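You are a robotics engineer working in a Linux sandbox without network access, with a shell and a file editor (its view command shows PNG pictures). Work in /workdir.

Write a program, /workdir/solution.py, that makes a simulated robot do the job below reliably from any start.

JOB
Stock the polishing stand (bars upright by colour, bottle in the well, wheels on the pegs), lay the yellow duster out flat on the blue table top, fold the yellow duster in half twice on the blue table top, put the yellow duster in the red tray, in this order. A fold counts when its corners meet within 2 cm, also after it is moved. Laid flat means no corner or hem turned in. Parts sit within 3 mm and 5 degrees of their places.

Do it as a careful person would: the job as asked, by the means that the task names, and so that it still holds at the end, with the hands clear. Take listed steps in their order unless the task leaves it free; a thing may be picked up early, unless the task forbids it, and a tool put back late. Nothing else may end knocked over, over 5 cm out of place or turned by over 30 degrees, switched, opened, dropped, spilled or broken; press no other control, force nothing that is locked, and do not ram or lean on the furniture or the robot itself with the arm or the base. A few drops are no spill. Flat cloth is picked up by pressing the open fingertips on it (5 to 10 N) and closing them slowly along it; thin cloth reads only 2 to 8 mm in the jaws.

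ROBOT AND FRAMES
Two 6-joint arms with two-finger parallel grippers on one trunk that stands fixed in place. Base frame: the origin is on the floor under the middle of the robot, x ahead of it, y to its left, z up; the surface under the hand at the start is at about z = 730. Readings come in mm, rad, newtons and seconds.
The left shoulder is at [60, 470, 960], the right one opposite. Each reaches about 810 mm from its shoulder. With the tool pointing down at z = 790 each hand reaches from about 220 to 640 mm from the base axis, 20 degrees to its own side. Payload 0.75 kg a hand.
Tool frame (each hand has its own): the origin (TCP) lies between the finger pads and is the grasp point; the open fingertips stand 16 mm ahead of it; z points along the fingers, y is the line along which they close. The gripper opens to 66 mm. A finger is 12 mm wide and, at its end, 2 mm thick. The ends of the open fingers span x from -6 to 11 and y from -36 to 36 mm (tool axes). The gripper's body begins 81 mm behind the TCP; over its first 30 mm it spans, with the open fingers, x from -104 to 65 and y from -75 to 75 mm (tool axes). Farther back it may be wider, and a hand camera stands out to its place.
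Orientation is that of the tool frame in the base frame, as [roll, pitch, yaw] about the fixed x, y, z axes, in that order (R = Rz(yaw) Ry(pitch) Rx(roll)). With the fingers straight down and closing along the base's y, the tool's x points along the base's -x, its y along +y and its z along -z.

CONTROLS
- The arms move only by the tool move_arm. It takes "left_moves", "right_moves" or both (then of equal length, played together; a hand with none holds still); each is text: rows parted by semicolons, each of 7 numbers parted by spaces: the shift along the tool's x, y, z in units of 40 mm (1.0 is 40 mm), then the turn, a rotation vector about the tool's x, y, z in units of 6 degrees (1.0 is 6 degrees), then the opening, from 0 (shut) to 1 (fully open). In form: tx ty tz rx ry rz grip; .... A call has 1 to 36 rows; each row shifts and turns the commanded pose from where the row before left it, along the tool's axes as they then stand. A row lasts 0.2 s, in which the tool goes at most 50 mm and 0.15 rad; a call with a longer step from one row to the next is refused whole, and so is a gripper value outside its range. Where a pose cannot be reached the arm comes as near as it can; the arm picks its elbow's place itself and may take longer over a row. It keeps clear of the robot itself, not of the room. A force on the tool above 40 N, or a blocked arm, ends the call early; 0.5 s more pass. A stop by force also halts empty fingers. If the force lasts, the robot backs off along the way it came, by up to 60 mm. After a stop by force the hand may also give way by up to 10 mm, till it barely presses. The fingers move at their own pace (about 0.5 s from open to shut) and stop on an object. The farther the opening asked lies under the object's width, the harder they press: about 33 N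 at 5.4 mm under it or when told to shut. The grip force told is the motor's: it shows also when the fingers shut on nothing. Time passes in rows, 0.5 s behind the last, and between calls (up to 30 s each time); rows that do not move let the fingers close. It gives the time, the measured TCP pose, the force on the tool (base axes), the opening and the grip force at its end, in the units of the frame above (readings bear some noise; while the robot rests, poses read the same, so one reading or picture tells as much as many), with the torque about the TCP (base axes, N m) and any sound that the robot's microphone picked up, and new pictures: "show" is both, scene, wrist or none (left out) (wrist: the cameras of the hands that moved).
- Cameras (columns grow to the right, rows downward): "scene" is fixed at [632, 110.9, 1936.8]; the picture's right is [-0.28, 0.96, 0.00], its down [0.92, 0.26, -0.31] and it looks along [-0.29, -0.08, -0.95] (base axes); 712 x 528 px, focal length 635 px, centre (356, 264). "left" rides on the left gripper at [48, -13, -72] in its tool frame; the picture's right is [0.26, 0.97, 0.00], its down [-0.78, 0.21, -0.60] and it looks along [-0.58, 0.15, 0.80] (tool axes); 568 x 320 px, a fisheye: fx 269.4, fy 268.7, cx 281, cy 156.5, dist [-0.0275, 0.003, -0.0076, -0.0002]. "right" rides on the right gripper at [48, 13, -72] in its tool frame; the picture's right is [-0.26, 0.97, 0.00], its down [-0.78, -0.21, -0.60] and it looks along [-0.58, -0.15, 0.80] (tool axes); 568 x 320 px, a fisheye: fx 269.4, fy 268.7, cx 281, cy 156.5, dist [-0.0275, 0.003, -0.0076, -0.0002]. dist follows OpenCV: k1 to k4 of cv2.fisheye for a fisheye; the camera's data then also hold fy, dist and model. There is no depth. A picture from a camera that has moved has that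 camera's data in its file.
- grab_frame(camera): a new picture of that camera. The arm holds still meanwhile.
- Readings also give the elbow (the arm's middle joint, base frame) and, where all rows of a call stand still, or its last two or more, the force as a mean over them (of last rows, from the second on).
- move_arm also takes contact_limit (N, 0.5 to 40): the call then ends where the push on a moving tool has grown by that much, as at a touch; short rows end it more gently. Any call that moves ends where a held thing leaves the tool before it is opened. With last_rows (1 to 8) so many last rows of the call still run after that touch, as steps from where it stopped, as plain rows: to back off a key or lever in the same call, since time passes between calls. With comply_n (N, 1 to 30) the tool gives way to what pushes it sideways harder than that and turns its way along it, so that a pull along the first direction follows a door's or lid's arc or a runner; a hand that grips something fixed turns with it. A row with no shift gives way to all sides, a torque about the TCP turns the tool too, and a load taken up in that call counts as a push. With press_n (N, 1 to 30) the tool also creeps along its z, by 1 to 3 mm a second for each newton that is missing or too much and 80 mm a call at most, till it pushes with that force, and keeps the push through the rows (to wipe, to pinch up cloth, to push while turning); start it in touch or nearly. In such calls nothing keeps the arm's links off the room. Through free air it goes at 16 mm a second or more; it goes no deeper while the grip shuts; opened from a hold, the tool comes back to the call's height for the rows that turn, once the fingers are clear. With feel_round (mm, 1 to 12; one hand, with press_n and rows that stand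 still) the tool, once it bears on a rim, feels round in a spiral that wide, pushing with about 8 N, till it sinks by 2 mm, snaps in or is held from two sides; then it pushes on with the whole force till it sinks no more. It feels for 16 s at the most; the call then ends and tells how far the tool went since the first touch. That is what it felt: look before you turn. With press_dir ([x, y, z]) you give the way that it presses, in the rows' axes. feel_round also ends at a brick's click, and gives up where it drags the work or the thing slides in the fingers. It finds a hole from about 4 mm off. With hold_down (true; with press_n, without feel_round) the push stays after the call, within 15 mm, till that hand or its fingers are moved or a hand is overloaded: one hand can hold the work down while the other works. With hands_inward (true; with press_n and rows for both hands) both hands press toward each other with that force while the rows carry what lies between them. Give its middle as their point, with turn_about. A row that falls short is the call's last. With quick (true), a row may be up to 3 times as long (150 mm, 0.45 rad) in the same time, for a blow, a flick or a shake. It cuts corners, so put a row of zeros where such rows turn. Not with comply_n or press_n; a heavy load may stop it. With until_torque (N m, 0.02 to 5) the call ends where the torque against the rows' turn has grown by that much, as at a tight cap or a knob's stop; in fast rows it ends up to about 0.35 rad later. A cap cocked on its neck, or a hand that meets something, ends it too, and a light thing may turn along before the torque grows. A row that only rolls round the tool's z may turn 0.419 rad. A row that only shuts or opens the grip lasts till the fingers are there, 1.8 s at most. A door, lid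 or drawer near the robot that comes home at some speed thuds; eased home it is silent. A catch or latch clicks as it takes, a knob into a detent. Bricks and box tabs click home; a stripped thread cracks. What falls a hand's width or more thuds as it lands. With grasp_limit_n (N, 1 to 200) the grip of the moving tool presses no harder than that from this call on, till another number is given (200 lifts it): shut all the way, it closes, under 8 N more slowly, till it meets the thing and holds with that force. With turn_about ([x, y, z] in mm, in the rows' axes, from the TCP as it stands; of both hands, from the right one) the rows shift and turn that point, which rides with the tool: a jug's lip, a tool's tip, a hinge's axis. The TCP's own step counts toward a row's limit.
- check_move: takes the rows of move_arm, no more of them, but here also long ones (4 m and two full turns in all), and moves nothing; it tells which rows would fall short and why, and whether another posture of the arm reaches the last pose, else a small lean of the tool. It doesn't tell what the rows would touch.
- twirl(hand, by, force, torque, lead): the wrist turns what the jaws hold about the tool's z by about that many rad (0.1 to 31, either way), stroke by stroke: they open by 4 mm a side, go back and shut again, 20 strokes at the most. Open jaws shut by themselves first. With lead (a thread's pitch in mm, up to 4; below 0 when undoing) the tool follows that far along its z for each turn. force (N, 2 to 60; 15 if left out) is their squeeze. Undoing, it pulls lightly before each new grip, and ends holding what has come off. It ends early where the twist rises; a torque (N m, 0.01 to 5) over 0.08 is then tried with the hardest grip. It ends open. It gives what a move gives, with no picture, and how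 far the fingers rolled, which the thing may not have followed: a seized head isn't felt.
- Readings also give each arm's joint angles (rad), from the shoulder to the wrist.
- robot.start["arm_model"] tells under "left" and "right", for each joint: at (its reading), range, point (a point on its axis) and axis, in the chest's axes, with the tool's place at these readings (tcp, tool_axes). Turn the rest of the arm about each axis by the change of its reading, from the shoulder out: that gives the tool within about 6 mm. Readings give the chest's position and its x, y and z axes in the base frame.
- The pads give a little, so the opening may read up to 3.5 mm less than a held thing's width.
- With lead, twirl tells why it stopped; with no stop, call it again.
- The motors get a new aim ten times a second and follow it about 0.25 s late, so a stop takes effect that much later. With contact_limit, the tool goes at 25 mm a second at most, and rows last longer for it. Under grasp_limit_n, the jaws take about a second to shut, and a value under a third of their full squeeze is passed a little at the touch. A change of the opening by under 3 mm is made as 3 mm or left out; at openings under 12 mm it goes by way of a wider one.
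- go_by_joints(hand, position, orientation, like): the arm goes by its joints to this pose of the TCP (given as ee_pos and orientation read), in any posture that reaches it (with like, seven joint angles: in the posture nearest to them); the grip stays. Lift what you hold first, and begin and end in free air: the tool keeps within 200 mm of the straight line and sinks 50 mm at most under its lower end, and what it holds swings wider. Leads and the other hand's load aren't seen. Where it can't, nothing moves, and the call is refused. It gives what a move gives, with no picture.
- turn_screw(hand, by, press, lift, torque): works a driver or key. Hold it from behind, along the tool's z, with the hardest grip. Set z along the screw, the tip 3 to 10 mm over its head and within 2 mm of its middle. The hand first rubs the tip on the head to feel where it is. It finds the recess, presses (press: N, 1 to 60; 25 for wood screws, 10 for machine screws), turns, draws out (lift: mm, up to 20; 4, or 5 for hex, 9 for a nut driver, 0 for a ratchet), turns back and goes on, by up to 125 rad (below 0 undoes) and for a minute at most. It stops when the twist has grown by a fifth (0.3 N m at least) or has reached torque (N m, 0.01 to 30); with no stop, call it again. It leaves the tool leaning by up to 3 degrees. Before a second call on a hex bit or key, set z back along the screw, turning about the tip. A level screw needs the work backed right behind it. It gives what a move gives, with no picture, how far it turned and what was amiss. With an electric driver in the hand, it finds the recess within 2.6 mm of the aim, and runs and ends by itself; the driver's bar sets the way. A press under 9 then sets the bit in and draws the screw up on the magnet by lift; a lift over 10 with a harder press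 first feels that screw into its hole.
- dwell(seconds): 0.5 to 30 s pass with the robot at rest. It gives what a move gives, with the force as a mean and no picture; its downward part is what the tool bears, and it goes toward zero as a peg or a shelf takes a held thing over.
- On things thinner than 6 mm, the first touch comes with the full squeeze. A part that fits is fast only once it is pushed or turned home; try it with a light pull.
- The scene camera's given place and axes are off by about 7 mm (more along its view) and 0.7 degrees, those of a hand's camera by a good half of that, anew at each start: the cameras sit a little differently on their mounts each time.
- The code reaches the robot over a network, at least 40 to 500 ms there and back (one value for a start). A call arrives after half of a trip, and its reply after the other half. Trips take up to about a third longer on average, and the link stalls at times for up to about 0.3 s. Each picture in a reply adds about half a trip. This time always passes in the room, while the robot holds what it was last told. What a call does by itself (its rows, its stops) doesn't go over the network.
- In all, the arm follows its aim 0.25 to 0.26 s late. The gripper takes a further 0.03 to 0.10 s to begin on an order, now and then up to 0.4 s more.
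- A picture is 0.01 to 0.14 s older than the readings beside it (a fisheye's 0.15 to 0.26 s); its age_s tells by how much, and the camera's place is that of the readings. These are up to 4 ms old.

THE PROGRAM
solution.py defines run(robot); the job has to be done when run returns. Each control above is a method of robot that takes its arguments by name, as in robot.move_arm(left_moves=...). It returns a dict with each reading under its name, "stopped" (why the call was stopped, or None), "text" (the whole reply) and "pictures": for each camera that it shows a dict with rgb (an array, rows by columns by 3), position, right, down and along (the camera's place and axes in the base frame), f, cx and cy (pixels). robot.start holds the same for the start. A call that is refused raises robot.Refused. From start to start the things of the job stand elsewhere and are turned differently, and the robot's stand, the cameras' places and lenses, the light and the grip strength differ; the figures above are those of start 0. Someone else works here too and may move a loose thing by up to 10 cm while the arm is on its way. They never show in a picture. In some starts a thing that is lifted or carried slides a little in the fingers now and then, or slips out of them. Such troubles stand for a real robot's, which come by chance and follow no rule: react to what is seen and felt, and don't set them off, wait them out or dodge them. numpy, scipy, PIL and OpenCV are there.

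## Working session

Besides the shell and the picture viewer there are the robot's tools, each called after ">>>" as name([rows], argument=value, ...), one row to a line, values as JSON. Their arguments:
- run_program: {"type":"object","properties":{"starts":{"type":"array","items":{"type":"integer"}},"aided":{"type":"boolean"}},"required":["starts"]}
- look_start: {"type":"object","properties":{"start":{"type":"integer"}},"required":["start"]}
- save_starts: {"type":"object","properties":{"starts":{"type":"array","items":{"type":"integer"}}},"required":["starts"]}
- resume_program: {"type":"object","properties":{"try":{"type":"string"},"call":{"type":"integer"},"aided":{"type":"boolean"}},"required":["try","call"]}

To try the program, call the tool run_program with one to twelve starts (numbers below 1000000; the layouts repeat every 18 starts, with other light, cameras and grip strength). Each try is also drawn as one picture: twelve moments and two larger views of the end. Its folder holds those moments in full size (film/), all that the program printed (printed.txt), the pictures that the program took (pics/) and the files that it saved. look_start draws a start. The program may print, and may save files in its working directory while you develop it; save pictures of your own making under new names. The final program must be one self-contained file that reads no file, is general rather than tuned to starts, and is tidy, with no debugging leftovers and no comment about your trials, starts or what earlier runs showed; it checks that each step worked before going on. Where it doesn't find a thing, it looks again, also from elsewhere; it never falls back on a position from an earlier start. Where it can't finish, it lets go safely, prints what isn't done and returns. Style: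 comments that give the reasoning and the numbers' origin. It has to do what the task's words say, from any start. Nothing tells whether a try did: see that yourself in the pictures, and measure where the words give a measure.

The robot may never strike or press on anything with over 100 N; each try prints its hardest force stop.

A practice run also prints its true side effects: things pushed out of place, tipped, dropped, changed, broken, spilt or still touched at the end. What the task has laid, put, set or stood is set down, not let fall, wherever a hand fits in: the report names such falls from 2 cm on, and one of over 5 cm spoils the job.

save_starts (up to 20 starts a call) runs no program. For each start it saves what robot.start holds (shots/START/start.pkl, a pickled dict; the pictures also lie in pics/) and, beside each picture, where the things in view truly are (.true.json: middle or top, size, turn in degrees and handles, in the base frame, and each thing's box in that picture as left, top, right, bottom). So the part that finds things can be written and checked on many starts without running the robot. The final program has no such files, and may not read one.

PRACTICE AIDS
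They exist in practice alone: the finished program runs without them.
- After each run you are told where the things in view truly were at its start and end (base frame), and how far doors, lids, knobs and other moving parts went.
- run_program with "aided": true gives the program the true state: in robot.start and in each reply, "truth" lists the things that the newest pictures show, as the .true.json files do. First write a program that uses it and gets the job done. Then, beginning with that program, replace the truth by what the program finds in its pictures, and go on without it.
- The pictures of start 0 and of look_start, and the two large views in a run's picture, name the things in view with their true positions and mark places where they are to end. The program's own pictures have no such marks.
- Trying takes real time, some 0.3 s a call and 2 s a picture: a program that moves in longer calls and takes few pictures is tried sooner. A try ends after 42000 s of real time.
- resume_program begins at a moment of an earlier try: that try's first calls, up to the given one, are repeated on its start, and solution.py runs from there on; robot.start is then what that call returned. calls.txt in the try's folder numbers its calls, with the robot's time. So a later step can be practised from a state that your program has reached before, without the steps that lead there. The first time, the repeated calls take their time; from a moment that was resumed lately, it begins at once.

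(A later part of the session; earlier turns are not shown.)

```bash
cd /workdir && cat src/55_cloth.py src/60_hands.py
```

```text
# ---------------------------------------------------------------- seeing the duster

SIDE = 292.0                            # of the square duster, measured in pictures of it lying flat
STEP = 2.0
BLUNT = 10.0                            # a corner that stays so far inside the square is turned in
SHORTEST_HEM = 85.0                     # on less there is no room for both hands


def cross(a, b):
    return a[..., 0] * b[..., 1] - a[..., 1] * b[..., 0]


def meeting(first, second):
    """Where two lines, a point and a direction each, cross."""
    (a, u), (b, v) = first, second
    return a + u * cross(b - a, v) / (cross(u, v) + 1e-9)


class Corner:
    """A point of the outline with the directions of the two borders that leave it."""

    def __init__(self, point, legs, bow, view):
        self.point, self.legs = point, legs
        self.inward = unit(legs[0] + legs[1])
        self.angle = np.arccos(np.clip(legs[0] @ legs[1], -1, 1))
        # How unlike the duster's own corner it is, whose hems run straight and at a right angle: 1 to 2 for those.
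        self.doubt = abs(self.angle - np.pi / 2) / (10 * DEG) + bow / 2
        # Folds make corners too, but mostly blunt ones, and their bulges are unevenly lit.
        grid = np.array([(a, b, 1) for a in range(5, 50, 3) for b in range(5, 50, 3) if a + b < 62], float)
        shade = np.log(view.colours(view.project(grid @ [[*legs[0], 0], [*legs[1], 0], at(point, 2)]), 0.5)[:, :2].mean(1) + 4)
        uneven = np.std(shade - grid @ np.linalg.lstsq(grid, shade, rcond=None)[0])
        self.chance = 1 / (1 + np.exp(max(0.0, self.angle - np.pi / 2) / (10 * DEG)) * (uneven / 0.06) ** 1.6)

    @property
    def clean(self):
        return self.doubt < 3.3

    def inside(self, depth):
        return self.point + depth * self.inward


class Hem:
    """A straight stretch of the outline from a corner on; a whole one ends at the next corner."""

    def __init__(self, start, end, side, whole, chance=1.0, doubt=0.0):
        self.start, self.end, self.whole, self.chance, self.doubt = start, end, whole, chance, doubt
        self.way, self.length = unit(end - start), norm(end - start)
        self.inward = side * left_of(self.way)


class Cloth:
    """The duster's outline on the table, counterclockwise, with a point every STEP mm."""

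    def __init__(self, view, blob, height):
        self.view = view
        contours = cv2.findContours(blob.astype(np.uint8), cv2.RETR_EXTERNAL, cv2.CHAIN_APPROX_NONE)[0]
        pixels = gaussian_filter1d(max(contours, key=len)[:, 0].astype(float), 1.0, axis=0, mode="wrap")
        pixels = self.on_edge(pixels)
        points = view.lift(pixels, height)[:, :2]
        if cross(points, np.roll(points, -1, 0)).sum() < 0:
            points = points[::-1]
        along = np.r_[0, np.cumsum(norm(points - np.roll(points, -1, 0)))]
        self.outline = np.array([np.interp(np.arange(0, along[-1], STEP), along[:-1], axis) for axis in points.T]).T
        self.area = cross(points, np.roll(points, -1, 0)).sum() / 2
        self.middle = view.lift(mask_pixels(blob).mean(0), height)[:2]
        pixels = view.project(np.c_[self.outline, np.full(len(self.outline), TABLE_Z + height)])
        columns, rows = np.rint(pixels).astype(int).T
        self.free = view.shows(pixels) & grown(view.clear, -3)[rows.clip(0, blob.shape[0] - 1),
                                                               columns.clip(0, blob.shape[1] - 1)]

    def on_edge(self, pixels):
        """Move border pixels to where the colour is half way from yellow to its surroundings."""
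        along = unit(np.roll(pixels, -2, 0) - np.roll(pixels, 2, 0))
        normals, offsets = np.c_[-along[:, 1], along[:, 0]], np.arange(-3, 3.1, 0.5)
        yellow = self.view.colours(pixels[:, None] + offsets[:, None] * normals[:, None]) @ (1.0, 0.3, -1.0)
        change = np.diff(yellow, axis=1) ** 2
        shift = change @ (offsets[1:] - 0.25) / (change.sum(1) + 1e-6)
        return pixels + gaussian_filter1d(shift, 1.0, mode="wrap")[:, None] * normals

    def corners(self):
        """The outline's convex bends, sharpest first."""
        points, span = self.outline, int(30 / STEP)
        back, ahead = unit(np.roll(points, span, 0) - points), unit(np.roll(points, -span, 0) - points)
        angles = np.arctan2(cross(ahead, back), np.sum(ahead * back, 1)) % (2 * np.pi)
        found = []
        for k in np.argsort(angles):
            around = np.arange(k - span, k + span + 1) % len(points)
            if angles[k] > 140 * DEG or angles[around].min() < angles[k] or not self.free[around[5:-5]].all():
                continue
            lines, bow = [], 0.0
            for side in (1, -1):
                leg = (k + side * np.arange(int(8 / STEP), int(60 / STEP))) % len(points)
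                leg = points[leg[self.free[leg]]] if self.free[leg].sum() > 8 else points[leg]
                axes = np.linalg.svd(leg - leg.mean(0))[2]
                lines.append((leg.mean(0), axes[0] * np.sign(axes[0] @ (leg.mean(0) - points[k]))))
                bow = max(bow, np.abs((leg - leg.mean(0)) @ axes[1]).max())
            meet = meeting(*lines)
            blunt = norm(meet - points[k])
            found.append(Corner(meet if blunt < 8 else points[k], (lines[0][1], lines[1][1]), max(bow, blunt / 3), self.view))
        return found

    def hems(self):
        """The straight stretches of the outline that begin at a corner."""
        corners, found = [corner for corner in self.corners() if corner.doubt < 4.5], []
        for corner, side in itertools.product(corners, (1, -1)):
            first = np.argmin(norm(self.outline - corner.point))
            indices = (first + side * np.arange(int((SIDE + 24) / STEP))) % len(self.outline)
            run = self.outline[indices] - corner.point
            for k in range(len(run) - 1, int(SHORTEST_HEM / STEP), -1):
                way, length = unit(run[k]), norm(run[k])
                if (np.abs(cross(run[:k], way)).max() < 4 + length / 30 and way @ corner.legs[side < 0] > np.cos(20 * DEG)
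                        and length > SHORTEST_HEM and self.free[indices[:k]].mean() > 0.8):
                    partners = [other for other in corners if norm(other.point - corner.point - run[k]) < 28
                                and norm(other.point - corner.point) > SIDE - 30]
                    if not partners or partners[0].chance < corner.chance:
                        found.append(Hem(corner.point, corner.point + run[k], side, False, corner.chance, corner.doubt))
                    if partners and side > 0:
                        # A fold across the duster has two square corners as well, so a whole hem is less sure.
                        other = partners[0]
                        chance = np.sort([corner.chance, other.chance]) @ (0.3, 0.7) - 0.15
                        found.append(Hem(corner.point, other.point, side, True, chance, max(corner.doubt, other.doubt)))
                    break
        return found

    def rectangle(self):
        """Corners of the rectangle along whose sides most of the outline runs, counterclockwise."""
        points = self.outline[self.free]
        (x, y), size, angle = cv2.minAreaRect(points.astype(np.float32))

        def misses(v):
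            local = np.abs((points - v[:2]) @ rot_z(v[2])[:2, :2])
            return (local - v[3:]).max(1)

        v = least_squares(misses, [x, y, angle * DEG, size[0] / 2, size[1] / 2], loss="cauchy",
                          f_scale=2.0, x_scale=[1, 1, 0.01, 1, 1]).x
        return v[:2] + (v[3:] * [(1, 1), (-1, 1), (-1, -1), (1, -1)]) @ rot_z(v[2])[:2, :2].T

    def frame(self):
        """That rectangle's middle, the direction of its sides that point away from the robot, and its depth and width."""
        corners = self.rectangle()
        sides = np.roll(corners, -1, 0) - corners
        k = np.argmax(unit(sides)[:, 0])
        return corners.mean(0), unit(sides[k]), norm(sides[[k, k - 1]])

    def end(self, way, width, guess, depth):
        """The middle of the duster's last `depth` mm along `way`, and the direction that this end faces.
        The duster is `width` wide there, with its middle about in line with the point `guess`."""
        points = self.outline[self.free]
        front = (points @ way).max(initial=-1e3)
        points = points[points @ way > front - depth]
        if len(points) * STEP < 0.6 * width:
            raise Lost

        def misses(v):
            local = (points - v[:2]) @ rot_z(angle_of(way) + v[2])[:2, :2]
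            return np.r_[softened(np.maximum(local[:, 0], np.abs(local[:, 1]) - width / 2), 2.0), cross(way, v[:2] - guess) / 20]

        starts = [guess + (front - 3 - guess @ way) * way + aside * left_of(way) for aside in (0, -20, 20)]
        v = min((least_squares(misses, [*start, 0.0], x_scale=[1, 1, 0.01]) for start in starts), key=lambda fit: fit.cost).x
        return v[:2], rot_z(angle_of(way) + v[2])[:2, 0]

    def beyond(self, point, way):
        """By how much the border lies past a point near it, along `way`; 0 if that border is hidden."""
        along, aside = ((self.outline[self.free] - point) @ np.c_[way, left_of(way)]).T
        near = (np.abs(along) < 30) & (np.abs(aside) < 62)
        return np.median(along[near]) if near.sum() > 8 else 0.0

    def chord(self, point, way, half_width=12.0):
        """The middle and the length of the cloth's extent along `way` through a point."""
        offsets = self.outline - point
        along = offsets[np.abs(cross(offsets, way)) < half_width] @ way
        if not along.min(initial=0) < 0 < along.max(initial=0):
            raise Lost
        back, front = np.median(along[along < 0]), np.median(along[along > 0])
        return point + (back + front) / 2 * way, front - back

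    def nearest(self, point):
        return self.outline[np.argmin(norm(self.outline - point))]

    def square(self):
        """Whether the whole square shows, its corners perhaps turned in."""
        return np.abs(sides_of(self.rectangle()) - SIDE).max() < 22

    def quad(self):
        """Where the hems would meet if they ran straight on at each corner of that rectangle."""
        corners, meets = self.rectangle(), []
        for k, corner in enumerate(corners):
            lines = []
            for other in corners[[k - 1, k - 3]]:
                way, offsets = unit(other - corner), self.outline - corner
                along, aside = offsets @ way, cross(way, offsets)
                near = (np.abs(aside) < 25) & (along > 30) & (along < 150)
                fit = least_squares(lambda v: v[0] + v[1] * along[near] / 100 - aside[near], [0, 0], loss="cauchy").x if near.any() else (0, 0)
                lines.append((corner + fit[0] * left_of(way), way + fit[1] / 100 * left_of(way)))
            meets.append(meeting(*lines))
        return np.array(meets)

    def shortfalls(self):
        """How far the outline stays from each of those points."""
        return np.array([norm(self.outline - corner).min() for corner in self.quad()])

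    def sides(self):
        """The hems of that square, less what is turned in at their ends."""
        corners, trims = self.quad(), [1.4 * short * (short > BLUNT) for short in self.shortfalls().clip(0, 35)]
        ways = unit(corners - np.roll(corners, 1, 0))
        return [Hem(corners[k - 1] + trims[k - 1] * ways[k], corners[k] - trims[k] * ways[k], 1, True,
                    1 - 0.6 * (trims[k - 1] > 0) - 0.6 * (trims[k] > 0)) for k in range(4)]

    def flat(self, blunt):
        return (self.area > 0.96 * SIDE ** 2 and np.abs(sides_of(self.rectangle()) - SIDE).max() < 14
                and self.shortfalls().max() < blunt)

    def folded(self, length):
        """Whether the outline is a neat rectangle, half the duster's side by `length`. A fold's bend takes up to 5 mm,
        and layers that miss each other by 2 cm add 1 cm or more."""
        size = np.sort(self.frame()[2])
        excess = size - (SIDE / 2, length)
        return -11 < excess.min() and excess.max() < 10 and self.area > 0.93 * size.prod() and self.shortfalls().max() < 18


def sides_of(corners):
    return norm(corners - np.roll(corners, -1, 0))


def cloth_in(view, height=2.0):
    """The duster as a picture shows it, taken to lie so high over the table; None if it doesn't show."""
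    # The arms are known only roughly by their poses. Better, all that is neither duster nor table hides something.
    known, view.clear = view.clear, np.ones_like(view.clear)
    yellow, (u, v) = view.painted("yellow"), (view.chroma - view.reference).transpose(2, 0, 1)
    view.clear = known | grown(grown(yellow | (v - u > -0.2) & (view.light > 22), 2), -2)
    found = blobs(grown(grown(yellow, 2), -2), 300)
    return Cloth(view, found[0], height) if found else None
# ---------------------------------------------------------------- pinching and carrying cloth

PINCH = np.array([TIP_X, 0.0, TIP])     # where the fingertips meet, in the tool frame
SPAN = 36.0                             # the opening with which a pinch begins; from less the cloth slips out
PRESS = 6.0                             # N; with the joints' friction the fingertips then press about 9
TILTS = np.arange(-24, 79, 3) * DEG
# Corner points of what the hand has within the box of its body: bracket, rails, camera, wrist and fingers.
HAND_SHAPE = np.vstack([box_points(-104, 0, -42, 42, -111, -81), box_points(-28, 28, -75, 75, -111, -81),
                        box_points(30, 72, -34, 34, -110, -61), box_points(-45, 45, -45, 45, -260, -140),
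                        box_points(-2, 9, -20, 20, TIP, TIP)])


class Lost(Exception):
    """A hand did not get the duster, or no longer has it."""


def tips_at(point, heading, lean=0.0, pitch=0.0, roll=0.0):
    """A hand with its fingertips at a point, and the ridge in its jaws along `heading`. The fingers swing from
    straight down by `lean` along the ridge, which leaves the jaws level, and then by `pitch` to its left."""
    R = rot(pitch * rot_z(heading)[:, 0]) @ hand_turn(heading, lean) @ rot_z(-roll)
    return Pose(point - R @ PINCH, R)


def reaching(arm, point, heading, least=-np.inf, roll=0.0):
    """Such poses for each of the TILTS in the arm's plane, with no less lean than `least`."""
    off = bearing(arm, point) - heading
    leans = np.maximum(least, np.arcsin(np.sin(TILTS) * np.cos(off)))
    pitches = np.arctan(np.tan(TILTS) * np.sin(off))
    return [tips_at(point, heading, lean, pitch, roll) for lean, pitch in zip(leans, pitches)]


def least_lean(apart):
    """Hands that face each other have to lean apart by so much, or their brackets meet."""
    return min(36 * DEG, (255 - apart) * 0.22 * DEG)


def tips(arm):
    return arm.pose(PINCH)


def holding(arm):
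    return 0.8 < arm.width < 16         # empty jaws read 0, a pinch of the duster 2 and more


def closing(span, step):
    """Openings, one for each row, that shut the jaws slowly. They take no small steps under 12 mm."""
    return np.r_[np.linspace(span, 13, int(span / step) - 1)[1:], 0, 0]


def angle_of(way):
    return np.arctan2(way[1], way[0])


def left_of(way):
    return np.array([-way[1], way[0]])


def bearing(arm, point):
    """The heading from the shoulder to a point: leaning this way lengthens the reach most."""
    return angle_of(point[:2] - arm.shoulder[:2])


def heading_of(pose):
    """The heading that a hand has when it is set upright by the shortest turn."""
    axis = np.cross(pose.R[:, 2], -UP)
    return angle_of(-rot(unit(axis) * np.arctan2(norm(axis), -pose.R[2, 2])) @ pose.R[:, 0])


def hands_gaps(lefts, rights):
    """The gap between the hands for each pair of these poses: the widest slab that fits between them."""
    yaw = angle_of(lefts[0](PINCH) - rights[0](PINCH))
    normals = np.array([(rot_z(yaw + turn * DEG) @ rot_y(tilt * DEG))[:, 0]
                        for turn in (-30, 0, 30) for tilt in range(-45, 46, 15)]).T
    left, right = (np.array([pose(HAND_SHAPE) for pose in poses]) @ normals for poses in (lefts, rights))
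    return (left.min(1)[:, None] - right.max(1)).max(2)


def forearm_gap(arm, pose, other):
    """How near the other hand, at its pose, is to the axis of this arm's forearm."""
    return norm(np.linspace(*arm.joints_at(arm.solve(pose)), 12)[:, None] - other(HAND_BODY)).min()


def paced(stations, speed):
    """One row of numbers for each row of a move through these stations."""
    lengths = np.r_[0, np.cumsum(norm(np.diff(stations, axis=0)) + 1e-3)]
    marks = lengths[-1] * np.r_[0, eased(lengths[-1] / speed)]
    return np.array([np.interp(marks, lengths, column) for column in np.transpose(stations)]).T


def flinging(end, way, start, run, length):
    """The points, one for each row, at which the fingertips fling out what hangs `length` below them, and lay it down.

    Let straight down, its lower end would as likely turn under as not. So the hands go along `way` for half of its
    swing, from `start` to `run` beyond the `end`, and drop as it whips out ahead of them. Then they draw it back, slowly
    lest it slide on. The numbers are those that opened the worst curled ends in a model of a hanging chain.
    """
    low = 0.54 * length
    swing = [(start, length + 40), (0.47 * start + 0.53 * run, length + 22), (run, length + 40), (run - 32, min(length, low + 122))]
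    drag = paced([(run - 46, low), (0.56 * (run - 46), 0.8 * low), (0.24 * (run - 46), 0.45 * low), (8, 24), (0, 9)], 28)
    return [at(end + step * way, height) for step, height in [*swing, *drag]]


class Pincher(Stocker):
    rolls = None                        # by how much each hand, as it pinched, was turned from facing the other

    def carried(self, arm, options, quick_rows):
        """A path through one of each row's poses: it tilts the hand as little and as smoothly as the reach and
        the things around allow. The first row of `options` is where the hand stands."""
        offs = np.array([rotvec(arm.pose.R @ pose.R.T) for pose in options[0]])
        first = np.argmin(norm(offs))
        columns, body = self.obstacles(), hand_points(8)
        change, calm_rows = np.abs(TILTS - TILTS[:, None]), len(options) - 1 - quick_rows
        totals, rows, choices, joints = 9 * change[first], [], [], []
        for k, poses in enumerate(options[1:], 1):
            askew = rot(offs[first] * max(0.0, 1 - k / max(12, 0.6 * calm_rows)))     # what the hand is turned otherwise goes out on the way
            rows.append([Pose(pose(PINCH) - askew @ pose.R @ PINCH, askew @ pose.R) for pose in poses])
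            joints.append(np.array([arm.solve(pose) for pose in rows[-1]]))
            rooms = np.minimum(joints[-1] - arm.low, arm.high - joints[-1]).min(1)
            gaps = np.array([min(columns.clearance(pose(body)), pose(HAND_BODY)[:, 2].min() - TABLE_Z) for pose in rows[-1]])
            steps = change + 99 * (change > (7 if k <= calm_rows else 19) * DEG)
            if k > calm_rows:           # a joint turns 0.4 rad in a row; for more, the row lasts longer
                steps = steps + 20 * (np.abs(joints[-1][:, None] - joints[-2]).max(2) - 0.36).clip(0)
            choices.append((totals + steps).argmin(1))
            totals = (totals + steps).min(1) + 0.3 * np.abs(TILTS) + 100 * (0.05 - rooms).clip(0) + 0.3 * (15 - gaps).clip(0)
        path, k = [], totals.argmin()
        for poses, choice in zip(rows[::-1], choices[::-1]):
            path.insert(0, poses[k])
            k = choice[k]
        gap, room = min(columns.clearance(pose(body)) for pose in path), min(arm.room(pose) for pose in path)  # dbg
        if gap < 8 or room < 0: note("CARRY TIGHT", arm.name, gap, room)  # dbg
        return path

    def carry(self, arm, points, heading=None, speed=22.0, fling=()):
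        """Take the fingertips through the points, and then through those of a `fling`, one in each row.
        By the last of the former the hand is turned to `heading`, or else in line with the arm."""
        points = paced([tips(arm), *points], speed)
        near, far = bearing(arm, points[0]), bearing(arm, points[-1])
        headings = np.linspace(near + wrap(heading_of(arm.pose) - near),
                               far + (0.0 if heading is None else wrap(heading - far)), len(points))
        rows = [*zip(points, headings), *((point, headings[-1]) for point in fling)]
        self.bear({arm: self.carried(arm, [reaching(arm, *row) for row in rows], len(fling))}, len(fling))

    def carry_both(self, middles, apart, speed=22.0, toe=0.0, fling=(), yaw=0.0):
        """The same for the middle between both hands' fingertips. By the second point the hands are so far apart
        and side by side, facing `yaw`. With `toe` they turn the ends of what they hold away from the robot."""
        left, right = tips(self.left), tips(self.right)
        undone = np.maximum(0.0, 1 - np.arange(len(middles) + 1) / 2)
        yaws, spans = yaw + undone * wrap(angle_of(left - right) - np.pi / 2 - yaw), apart + undone * (norm(left - right) - apart)
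        stations = [*paced(np.c_[[(left + right) / 2, *middles], 200 * yaws, spans], speed),     # a turn counts 200 mm a rad
                    *((*point, 0.0, apart) for point in fling)]
        paths = {arm: self.carried(arm, [
            reaching(arm, (x, y, z) + side * span / 2 * rot_z(turn / 200)[:, 1], turn / 200 - side * np.pi / 2,
                     least_lean(span), self.rolls[arm.name] - side * toe) for x, y, z, turn, span in stations], len(fling))
            for arm, side in zip(self.arms, (1, -1))}
        gap = min(hands_gaps([a], [b]).min() for a, b in zip(*paths.values()))  # dbg
        if gap < 10: note("HANDS TIGHT", gap)  # dbg
        self.bear(paths, len(fling))

    def bear(self, paths, quick_rows=0):
        """Play paths, their last rows in a quick call, and make sure that the hands still hold."""
        count = len(next(iter(paths.values()))) - quick_rows
        for part, options in [(slice(count), {})] + [(slice(count, None), {"quick": True})] * (quick_rows > 0):
            if self.play({arm: path[part] for arm, path in paths.items()}, **options):
                raise Lost
            self.check_hold(*paths)

    def check_hold(self, *arms):
        if not all(holding(arm) for arm in arms):
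            raise Lost

    def pinch_options(self, arm, spot, along, turns, span):
        """(cost, pose) for the ways to pinch at a spot, with the ridge turned from the direction `along` by
        one of `turns`. Upright and unturned is best."""
        columns, points, ahead = self.obstacles(), hand_points(span), bearing(arm, spot)
        options = []
        for turn, flip in itertools.product(np.multiply(turns, DEG), (0, np.pi)):
            heading = angle_of(along) + turn + flip
            off = abs(wrap(heading - ahead))
            for lean in np.arange(-36, 37, 6) * DEG if off < 150 * DEG else ():
                pose = tips_at(at(spot, 0), heading, lean)
                if min(arm.room(pose), arm.room(hovering(pose, 75))) > 0.02:
                    gap = min(columns.clearance(pose(points)), columns.clearance(hovering(pose, 75)(points)))
                    if gap > 4:
                        options.append((1.5 * abs(lean) + lean ** 2 + abs(turn) + 0.25 * off - min(gap, 20) / 20, pose))
        return options

    def pinch_pose(self, arm, spot, along, turns=(0,), span=SPAN):
        """The best of those poses, or None."""
        options = self.pinch_options(arm, spot, along, turns, span)
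        return min(options, key=lambda option: option[0], default=(0, None))[1]

    def best_pair(self, lefts, rights):
        """Of both hands' options, the cheapest pair (cost, left pose, right pose) that leaves room between the
        hands, and with which the wrists can turn till the hands are side by side; or None."""
        if not lefts or not rights:
            return None
        turn = wrap(np.pi / 2 - angle_of(lefts[0][1](PINCH) - rights[0][1](PINCH)))
        costs = [np.array([cost + 99 * (abs(wrap(heading_of(pose) - bearing(arm, pose.p)) + turn) > 145 * DEG)
                           for cost, pose in options]) for arm, options in zip(self.arms, (lefts, rights))]
        lefts, rights = ([pose for _, pose in options] for options in (lefts, rights))
        totals = costs[0][:, None] + costs[1] + 99 * (hands_gaps(lefts, rights) < 15) + abs(turn) / 2
        for i, k in zip(*np.unravel_index(totals.argsort(axis=None), totals.shape)):
            if totals[i, k] > 50 or abs(turn) > 112 * DEG:
                return None
            # Closer than 65 mm the robot takes the arms to meet.
            if min(forearm_gap(self.left, lefts[i], rights[k]), forearm_gap(self.right, rights[k], lefts[i])) > 70:
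                return totals[i, k], lefts[i], rights[k]
        return None

    def pinch_both(self, left, right, span=SPAN, together=False):
        """Pinch at both poses, the nearer one first, since the other arm reaches over it. Returns their distance.

        Closing `together`, both hands press before either draws the duster out of shape.
        """
        facing = angle_of(left(PINCH) - right(PINCH))
        self.rolls = {"left": heading_of(left) - facing - np.pi, "right": heading_of(right) - facing}
        for arm, pose in sorted(zip(self.arms, (left, right)), key=lambda pair: pair[1].p[0]):
            if together:
                self.touch(arm, pose, span, PRESS)
            else:
                self.pinch(arm, pose, span)
        if together:
            widths = closing(span, 5)
            if self.hold_still({arm: widths for arm in self.arms}, len(widths), grasp_limit_n=200):
                self.hold_still({arm: 0 for arm in self.arms}, 2)       # the ridge shifting in the jaws can stop them
            note("pinched both", self.left.width, self.right.width)
            self.check_hold(*self.arms)
        return norm(tips(self.left) - tips(self.right))

    def touch(self, arm, pose, span, force):
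        """Come down on the table at a pose, the fingers `span` apart."""
        if pose is None:
            raise Lost
        self.fly(arm, hovering(pose, 75), opening=span)
        self.go(arm, hovering(pose, 18), speed=15)
        self.play({arm: [pose.raised(9)]})
        self.press(arm, force, 8)
        note("pressed", arm.name, tips(arm), arm.pose.p - pose.p, arm.force, "heading", heading_of(pose) / DEG, "lean", np.arccos(min(1, -pose.R[2, 2])) / DEG)

    def stroke(self, arm, path, widths, force):
        """Go through a path on the table while the fingertips keep pressing."""
        self.play({arm: path}, {arm: widths}, pressing=True, press_n=force, press_dir=list(arm.aim_R.T @ -UP), grasp_limit_n=200)

    def pinch(self, arm, pose, span=SPAN):
        """Press the open fingertips on the table at a pose and close them."""
        self.touch(arm, pose, span, PRESS)
        widths = closing(span, 6)
        self.stroke(arm, [arm.pose] * len(widths), widths, PRESS)
        note("pinched", arm.name, arm.pose.p - pose.p, arm.force, arm.width)
        self.check_hold(arm)

    def let_go(self, *arms):
        self.hold_still({arm: 24.0 for arm in arms}, 2)
        self.play({arm: line(arm.pose, hovering(arm.pose, FLIGHT), 15) for arm in arms})
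```

```bash
cd /workdir && cat src/70_duster.py
```

```text
# ---------------------------------------------------------------- spreading the duster
#
# The duster keeps a crease wherever it is bent back sharply. So a corner that may be turned in is never
# pinched, and the piece in the jaws, which can't turn over, always goes in front when the duster is laid.

X, Y = np.eye(2)
# A hem is pinched with one finger on the bare table, so that no strip is left over that could turn under.
HEM_DEPTH, HEM_END = SPAN / 2 - 3.5, 15.0
HANG = SIDE - 14                        # of the duster below two such pinches
TRAIL = SIDE * 2 ** 0.5 - 28            # and below one such pinch
LAYER = 2.5                             # the duster's thickness
LONG_GRIP = 185.0                       # hands farther apart than this lean little, and hold most of a hem
OPEN_SHARE = 0.72                       # a duster that covers more of its area can't be lying double
TOE = 15 * DEG                          # bows the hanging duster so that its lower corners point away from the robot


class Spreader(Pincher):
    true_hem = X                        # the direction from the hem that the last lay left free, into the duster
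    moves_left = 90                     # it takes about ten to spread it, but luck varies widely

    @property
    def lane(self):
        """From where to where along y the table is free between stand and tray."""
        return self.stand(box_points(*STAND_BOX))[:, 1].max(), self.tray(TRAY)[:, 1].min()

    @property
    def bed(self):
        """The middle of the duster's place: in that lane, as near as platform and table allow."""
        near = max(PLATFORM_X + 84, self.table.p[0] - TABLE_HALF[0] + 20)
        # The right arm runs out of reach when the table stands far to the left, so keep to the stand's side.
        return np.array([near + SIDE / 2, min(self.lane[0] + SIDE / 2 + 34, np.mean(self.lane))])

    @property
    def farthest(self):
        """How far ahead the fingertips may go, for the rails on the wall."""
        return self.table.p[0] + TABLE_HALF[0] - 46

    def duster(self, height=2.0):
        """The duster's outline in a new picture from above."""
        for _ in range(3):
            view = self.look()
            cloth = cloth_in(view, height)
            if cloth:
                self.find_tray(view)
                return cloth
        raise Lost

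    def within_reach(self, middle, apart, toe=0.0):
        """Whether both hands, side by side, can hold the duster so far apart about this point."""
        columns, body = self.obstacles(), hand_points(8)
        return all(any(arm.room(pose) > 0.08 and columns.clearance(pose(body)) > 10 and pose(HAND_BODY)[:, 2].min() > TABLE_Z + 15
                       for pose in reaching(arm, middle + side * apart / 2 * np.r_[Y, 0], -side * np.pi / 2,
                                            least_lean(apart), self.rolls[arm.name] - side * toe))
                   for arm, side in zip(self.arms, (1, -1)))

    def hem_grip(self, cloth, hem, exact, deeper=0.0, away=False):
        """Both hands' poses as far apart on a hem as they can get, or None. With the hands side by side the
        hem faces the robot, or else `away` from it. An `exact` grip has both corners with the ridges along the hem."""
        stations = [HEM_END, hem.length - HEM_END]
        if not exact:
            stations += [station for trim in (20, 45, 70) for station in (HEM_END + trim, hem.length - HEM_END - trim)
                         if hem.length - trim > LONG_GRIP + 2 * HEM_END]
        options, grips = {}, []
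        for arm, station in itertools.product(self.arms, stations):
            at_corner = station < 30 or hem.whole and station > hem.length - 30
            spot = cloth.nearest(hem.start + station * hem.way) + (HEM_DEPTH + deeper) * hem.inward
            turns = (-10, 0, 10) if exact else (-10, 0, 10, 80, 90, 100) if at_corner else (-20, -10, 0, 10, 20, 70, 90, 110)
            options[arm, station] = self.pinch_options(arm, spot, hem.way, turns, SPAN)
        for left, right in itertools.permutations(stations, 2):
            if (abs(left - right) > min(LONG_GRIP, hem.length - 2 * HEM_END - 1)
                    and (cross(hem.inward, hem.way) * (left - right) < 0) == away):
                pair = self.best_pair(options[self.left, left], options[self.right, right])
                if pair:
                    grips.append((pair[0] - abs(left - right) / 20, *pair[1:]))
        return min(grips, key=lambda grip: grip[0])[1:] if grips else None

    def take_hem(self, hem, grip):
        """Pinch a hem. Returns how far apart to hold the hands, the y for their middle that keeps the duster
        in its lane, and how long it hangs."""
        note("HEM", hem.start, hem.end, hem.chance, hem.doubt)
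        apart = self.pinch_both(*grip) - 5
        spare = max(0.0, SIDE - 2 * HEM_END - apart)        # of the held hem, beyond the second hand
        corner_right = norm(tips(self.right)[:2] - hem.start) < hem.length / 2
        self.true_hem = X if spare > 0.8 * SIDE or hem.whole else Y if corner_right else -Y
        return apart, self.bed[1] - spare * (0.45 if corner_right else 0.0), np.hypot(HANG, 0.7 * spare)

    def fling(self, points, apart, toe=0.0):
        """Lift what both hands hold to the first of the points, take it through the others and let go."""
        here, start = (tips(self.left) + tips(self.right))[:2] / 2, points[0]
        via = at((2 * here + start[:2]) / 3, 0.5 * (start[2] - TABLE_Z))
        self.carry_both([via, start - 45 * UP, start], apart, toe=toe, fling=points[1:])
        self.let_go(*self.arms)

    def lay_back(self, hem, grip):
        """Take the duster by a hem that faces the robot, and lay it on its place from the far edge to the near one."""
        apart, y, length = self.take_hem(hem, grip)
        end, toe = np.array([self.bed[0] - SIDE / 2 + 30, y]), TOE * (apart > LONG_GRIP)
        run = min(265.0, self.farthest - 70 - end[0])
        while run > 200 and not self.within_reach(at(end + run * X, length + 40), apart, toe):
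            run -= 5
        note("run", run, apart)
        self.fling(flinging(end, X, run - 230, run, length), apart, toe)

    def lay_forward(self, hem, grip, away):
        """Take the duster by a hem and lay it so that the opposite hem lies before the robot.

        If the held hem faces the robot, this turns the duster over, and that hem is laid back on top of it.
        """
        apart, y, length = self.take_hem(hem, grip)
        end = np.array([self.bed[0] + SIDE / 2, y])
        start = max(0.0, end[0] - self.farthest + 30)
        while start < 80 and not self.within_reach(at(end - start * X, length + 40), apart):
            start += 5
        points = flinging(end, -X, start, 205, length)
        limit = end[0] - (0 if away else 95)
        while len(points) > 5 and not (points[-1][0] <= limit and self.within_reach(points[-1], apart)
                                       and self.within_reach(at(points[-1], 14), apart) | (not away)):
            points.pop()
        x, height = points[-1][0], points[-1][2] - TABLE_Z
        rest = [(x, 14)] if away else [(x, 0.7 * height), (x - 20, 0.4 * height), (x - 55, 26), (x - 80, 13)]
        note("run", start, apart, x, height)
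        if height > 14:
            points += list(paced([points[-1], *(at((x, y), height) for x, height in rest)], 24))[1:]
        self.true_hem = X
        self.fling(points, apart)

    def facing(self, cloth, hem):
        """The turn, and the place for the duster's middle, that bring a hem before both hands; or None."""
        angle = -angle_of(hem.inward)
        outline, ends = ((points - cloth.middle) @ rot_z(angle)[:2, :2].T for points in (cloth.outline, np.array([hem.start, hem.end])))
        near = self.bed[0] - SIDE / 2 + 8 if hem.length > LONG_GRIP else PLATFORM_X + 135     # close hands lean apart
        goal = np.array([min(near - ends[0, 0], self.farthest + 10 - outline[:, 0].max()), self.lane[0] + 28 - outline[:, 1].min()])
        reach = norm(goal + ends - self.right.shoulder[:2]).min()
        fits = goal[1] + outline[:, 1].max() < self.lane[1] + 10 and reach < 665 and abs(angle) < 75 * DEG    # more crumples it
        return (angle, goal) if fits and (abs(angle) > 10 * DEG or norm(goal - cloth.middle) > 12) else None

    def slide(self, cloth, angle, goal):
        """Press both open fingertips on the duster's middle, and turn and shift it on the table."""
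        arm, parts = self.left, eased(max(abs(angle) / 0.1, norm(goal - cloth.middle) / 8))
        heading = bearing(arm, (goal + cloth.middle) / 2) - angle / 2
        for lean in np.arange(0, 37, 9) * DEG:
            path = [tips_at(at(cloth.middle + part * (goal - cloth.middle), 0), heading + part * angle, lean) for part in [0, *parts]]
            if min(arm.room(pose) for pose in [hovering(path[0], 75), *path]) > 0.02:
                break
        note("SLIDE", angle / DEG, cloth.middle, goal)
        self.touch(arm, path[0], FULL_OPEN, 4)
        self.stroke(arm, [pose.raised(tips(arm)[2] - TABLE_Z) for pose in path[1:]], FULL_OPEN, 4)
        self.go(arm, hovering(arm.pose, FLIGHT), speed=15)
        self.true_hem = X

    def trail(self, cloth, deeper, repeats):
        """Hang the duster from one of its tips, which untangles it, and lay it out from there."""
        # It folds most easily along its threads, and those run with the hems.
        places = [(-corner.inward, [(corner.point + (HEM_END + deeper) * leg + (HEM_DEPTH + deeper) * unit(other - other @ leg * leg), leg)
                                    if corner.angle > 70 * DEG else (corner.inside(28 + deeper), leg)
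                                    for leg, other in itertools.permutations(corner.legs)])
                  for corner in sorted(cloth.corners(), key=lambda corner: -corner.chance)]
        skip = max(0, repeats - 1) % 3          # taken by the same tip again, it falls the same way
        places = places[skip:] + places[:skip]
        for arm, (out, spots) in itertools.product(self.arms, places + [(X, [(cloth.middle, X), (cloth.middle, Y)])]):
            options = [option for spot, way in spots for option in self.pinch_options(arm, spot, way, (-10, 0, 10), SPAN + deeper)]
            if options:
                break
        # The tip is to go in front, and the wrist has to be able to turn it there.
        turn = self.trail_course() - angle_of(out)
        pose = min(options, key=lambda option: option[0] + abs(wrap(heading_of(option[1]) + turn + 45 * DEG)), default=(0, None))[1]
        self.pinch(arm, pose, SPAN + deeper)
        if arm is self.left:
            self.lay_trail(-45 * DEG + np.clip(wrap(heading_of(pose) + turn + 45 * DEG), -0.8, 0.8))
        else:                           # only fetch it
            self.carry(arm, [tips(arm) + 380 * UP, at(self.bed - (60, 60), 380)])

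    def trail_course(self):
        return max(42 * DEG, np.arccos(min(1.0, (self.farthest - 75 - PLATFORM_X - 130) / TRAIL)))

    def lay_trail(self, heading):
        """Lay what the left hand holds from the near right to the far left. What hangs lowest is always one of
        the duster's own corners, and that comes to lie before both hands."""
        arm, way = self.left, rot_z(self.trail_course())[:2, 0]
        end = np.array([PLATFORM_X + 130, self.bed[1] - 145]) + TRAIL * way
        start, *points = flinging(end, -way, TRAIL - 240, TRAIL - 10, TRAIL + 15)
        self.carry(arm, [at(tips(arm), max(200, tips(arm)[2] - TABLE_Z)), start - 40 * UP, start], heading, fling=points)
        self.let_go(arm)
        self.true_hem = X

    def pinning(self, point, level, way, width, step):
        """The pose with one fingertip at a point and the other `width` away along `way`, lower by `step`.
        Without that step the hand has the axes `level`."""
        R = rot(np.arctan(step / max(width, 25)) * np.cross(UP, np.r_[way, 0])) @ level
        return Pose(point - R @ PINCH + R[:, 1] * np.sign(R[:2, 1] @ way) * width / 2, R)

    def unroll(self, spot, way, lead, thickness, turns=(0, -15, 15)):
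        """Set the shut jaws down `lead` mm before a spot and slide them there. Then one fingertip pins the duster,
        and the other, a layer higher, strokes on along `way`."""
        options = [(*option, arm) for arm in self.arms
                   for option in self.pinch_options(arm, spot + 33 * way, left_of(way), turns, FULL_OPEN)]
        for _, level, arm in sorted(options, key=lambda option: option[0]):
            along = unit(level.R[:2, 1]) * np.sign(level.R[:2, 1] @ way)
            pin = spot + 25 * (way - along)
            first, last = (self.pinning(at(point, thickness), level.R, along, 0, -LAYER) for point in (pin - lead * along, pin))
            if min(arm.room(first), arm.room(hovering(first, 75))) > 0.02:
                self.park(self.other(arm))
                self.fly(arm, hovering(first, 75), opening=0)
                self.go(arm, first.raised(4), last.raised(4), speed=10)
                self.press(arm, 4, 4 + thickness)
                pin, widths = tips(arm), np.linspace(13, FULL_OPEN, 11)
                self.stroke(arm, [self.pinning(pin, level.R, along, width, -LAYER) for width in widths], widths, 4)
                note("unroll", arm.name, pin - (0, 0, 730), tips(arm) - pin)
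                self.go(arm, hovering(arm.pose, FLIGHT), speed=15)
                return
        note("unroll out of reach")

    def iron(self, cloth, corners):
        """Open corners that are turned onto the duster."""
        middle = cloth.quad().mean(0)
        for corner in corners:
            out, short = unit(corner - middle), norm(cloth.nearest(corner) - corner)
            note("IRON", corner, short)
            # The corner's tip lies twice as far in as its fold.
            self.unroll(corner - (2 * short + 15) * out, out, 0, LAYER, range(-45, 46, 15))

    def put_down(self, arm):
        """Lay what one hand holds on the duster's place, clear of stand and tray, and let go."""
        end = self.bed - (SIDE / 2 - 30, 95)
        try:
            if holding(arm) and tips(arm)[2] > TABLE_Z + 60:
                if arm is self.left:
                    return self.lay_trail(None)
                self.carry(arm, [at(end + step * X, height) for step, height in ((190, 300), (120, 220), (20, 60), (0, 12))],
                           heading_of(arm.pose))
        except Lost:
            pass
        self.let_go(arm)

    def release(self):
        """Put down whatever the hands hold, and take them out of the picture. The left has more reach and goes last."""
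        if holding(self.left) and self.right.width < 16:
            self.let_go(self.right)
            self.park(self.right)
        for arm in sorted(self.arms, key=holding):
            if arm.width < 16:
                self.put_down(arm)
            self.park(arm)

    def likely_hems(self, cloth, last, sheet):
        """The hems worth pinching after the lay `last`, the most promising first."""
        opened = cloth.area > OPEN_SHARE * SIDE ** 2
        # Where that lay should have left a true hem, it may look less like one.
        trust = {"O": 0.6, "F": 0.6, "W": 0.2}.get(last, 0.0)
        # If the duster has come out short, the hem that was held is the one that lies turned in.
        suspect = opened and last in ("W", "L") and not (sheet and cloth.frame()[2][0] > SIDE - 8)

        def merit(hem):
            place = -1 if suspect and hem.inward[0] > 0.7 else hem.inward @ (self.true_hem * (not suspect, 1))
            return 2 * place + 4 * hem.chance + 3 * hem.whole + min(hem.length, SIDE - 10) / 12 - max(hem.doubt, 2.5)

        # On an open duster any long hem is a better bet than to begin anew.
        hems = [hem for hem in (cloth.sides() if sheet else cloth.hems()) if opened and hem.length > LONG_GRIP
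                or hem.chance + trust * (hem.inward @ self.true_hem > 0.5) > 0.58]
        return sorted(hems, key=merit, reverse=True)

    def next_move(self, cloth, done):
        """A letter for the move that the duster needs next, and that move. `done` has the letters so far:
        Trail, Walk along a part of a hem, Lay by a whole hem, Forward, Over, Iron, Rotate, and ! where one failed."""
        failures, share = done[-6:].count("!"), cloth.area / SIDE ** 2
        lays = "".join(letter for letter in done.split("T")[-1] if letter in "WLFO")
        opened, turned, deeper = share > OPEN_SHARE, lays.endswith(("O", "F")), 3.0 * (failures % 3)
        anew = "T", lambda: self.trail(cloth, 2 * deeper, done[len(done.rstrip("T!")):].count("T"))
        # A duster that lies double passes for a smaller one, and a lay by its corners only clamps the layers.
        doubled = lays.endswith("LL") and not opened
        if not (done or opened) or doubled or len(lays) + failures >= (14 if opened or turned else 7 if share > 0.6 else 4):
            return anew
        sheet = share > 0.85 and cloth.square()
        if (sheet or turned) and not done.endswith("I"):
            corners = [corner for corner, short in zip(cloth.quad(), cloth.shortfalls())
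                       if BLUNT <= short < 45 and (sheet or corner[0] < cloth.middle[0])]
            if corners:
                return "I", lambda: self.iron(cloth, corners)
        # A corner that ironing hasn't opened is turned under. If a fling doesn't free it, it has to come on top.
        since = done.replace("O", "T").split("T")[-1]
        over = sheet and since.count("LI") + since.count("WI") > 1
        hems = self.likely_hems(cloth, lays[-1:], sheet)
        for hem in hems:
            for away, exact in itertools.product((False, True), (True, False) if hem.whole else (False,)):
                if away and not (hem.whole or opened and hem.length > LONG_GRIP + 2 * HEM_END):
                    continue
                grip = self.hem_grip(cloth, hem, exact, deeper, away)
                if grip and (away or over):
                    return "F" if away else "O", lambda: self.lay_forward(hem, grip, away)
                if grip:
                    return "L" if hem.whole else "W", lambda: self.lay_back(hem, grip)
                if hem.whole and not exact and hem.inward[0] > 0.8 and not done.endswith("R") and self.facing(cloth, hem):
                    return "R", lambda: self.slide(cloth, *self.facing(cloth, hem))
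        for hem in hems if "R" not in done[-2:] else ():
            if self.facing(cloth, hem):
                return "R", lambda: self.slide(cloth, *self.facing(cloth, hem))
        return anew

    def spread(self):
        """Lay the duster out flat. Returns its outline.

        Trailed, it shows a corner with a stretch of its hems. Held there and at a point of one hem, it hangs
        with that corner's other hem free, and so that shows whole when it is laid. By that it is laid out.
        """
        done = ""
        while self.moves_left > 0:
            self.moves_left -= 1
            try:
                cloth = self.duster()
                cloth_truth(self, "SPREAD?")
                note("RECT", cloth.frame()[2], cloth.shortfalls(), cloth.area ** .5, [(round(float(k.doubt), 1), round(float(k.chance), 1)) for k in cloth.corners() if k.doubt < 4.5], [(round(h.length), h.whole) for h in cloth.hems()])
                self.done = done  # dbg
                checkpoint(self)
                # A corner that has been ironed open stands up a little, and so looks shorter.
                if cloth.flat(BLUNT + 4 * done.endswith("I")):
                    note("FLAT")
                    return cloth
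                letter, move = self.next_move(cloth, done)
                done += letter
                note("DOING", done)
                move()
            except Lost:
                done += "!"
                note("LOST", done, [l.split(", in ")[1] for l in traceback.format_exc().split("\n") if ", in " in l][1:])
            self.release()
        raise Failed("the duster could not be laid out flat")
```

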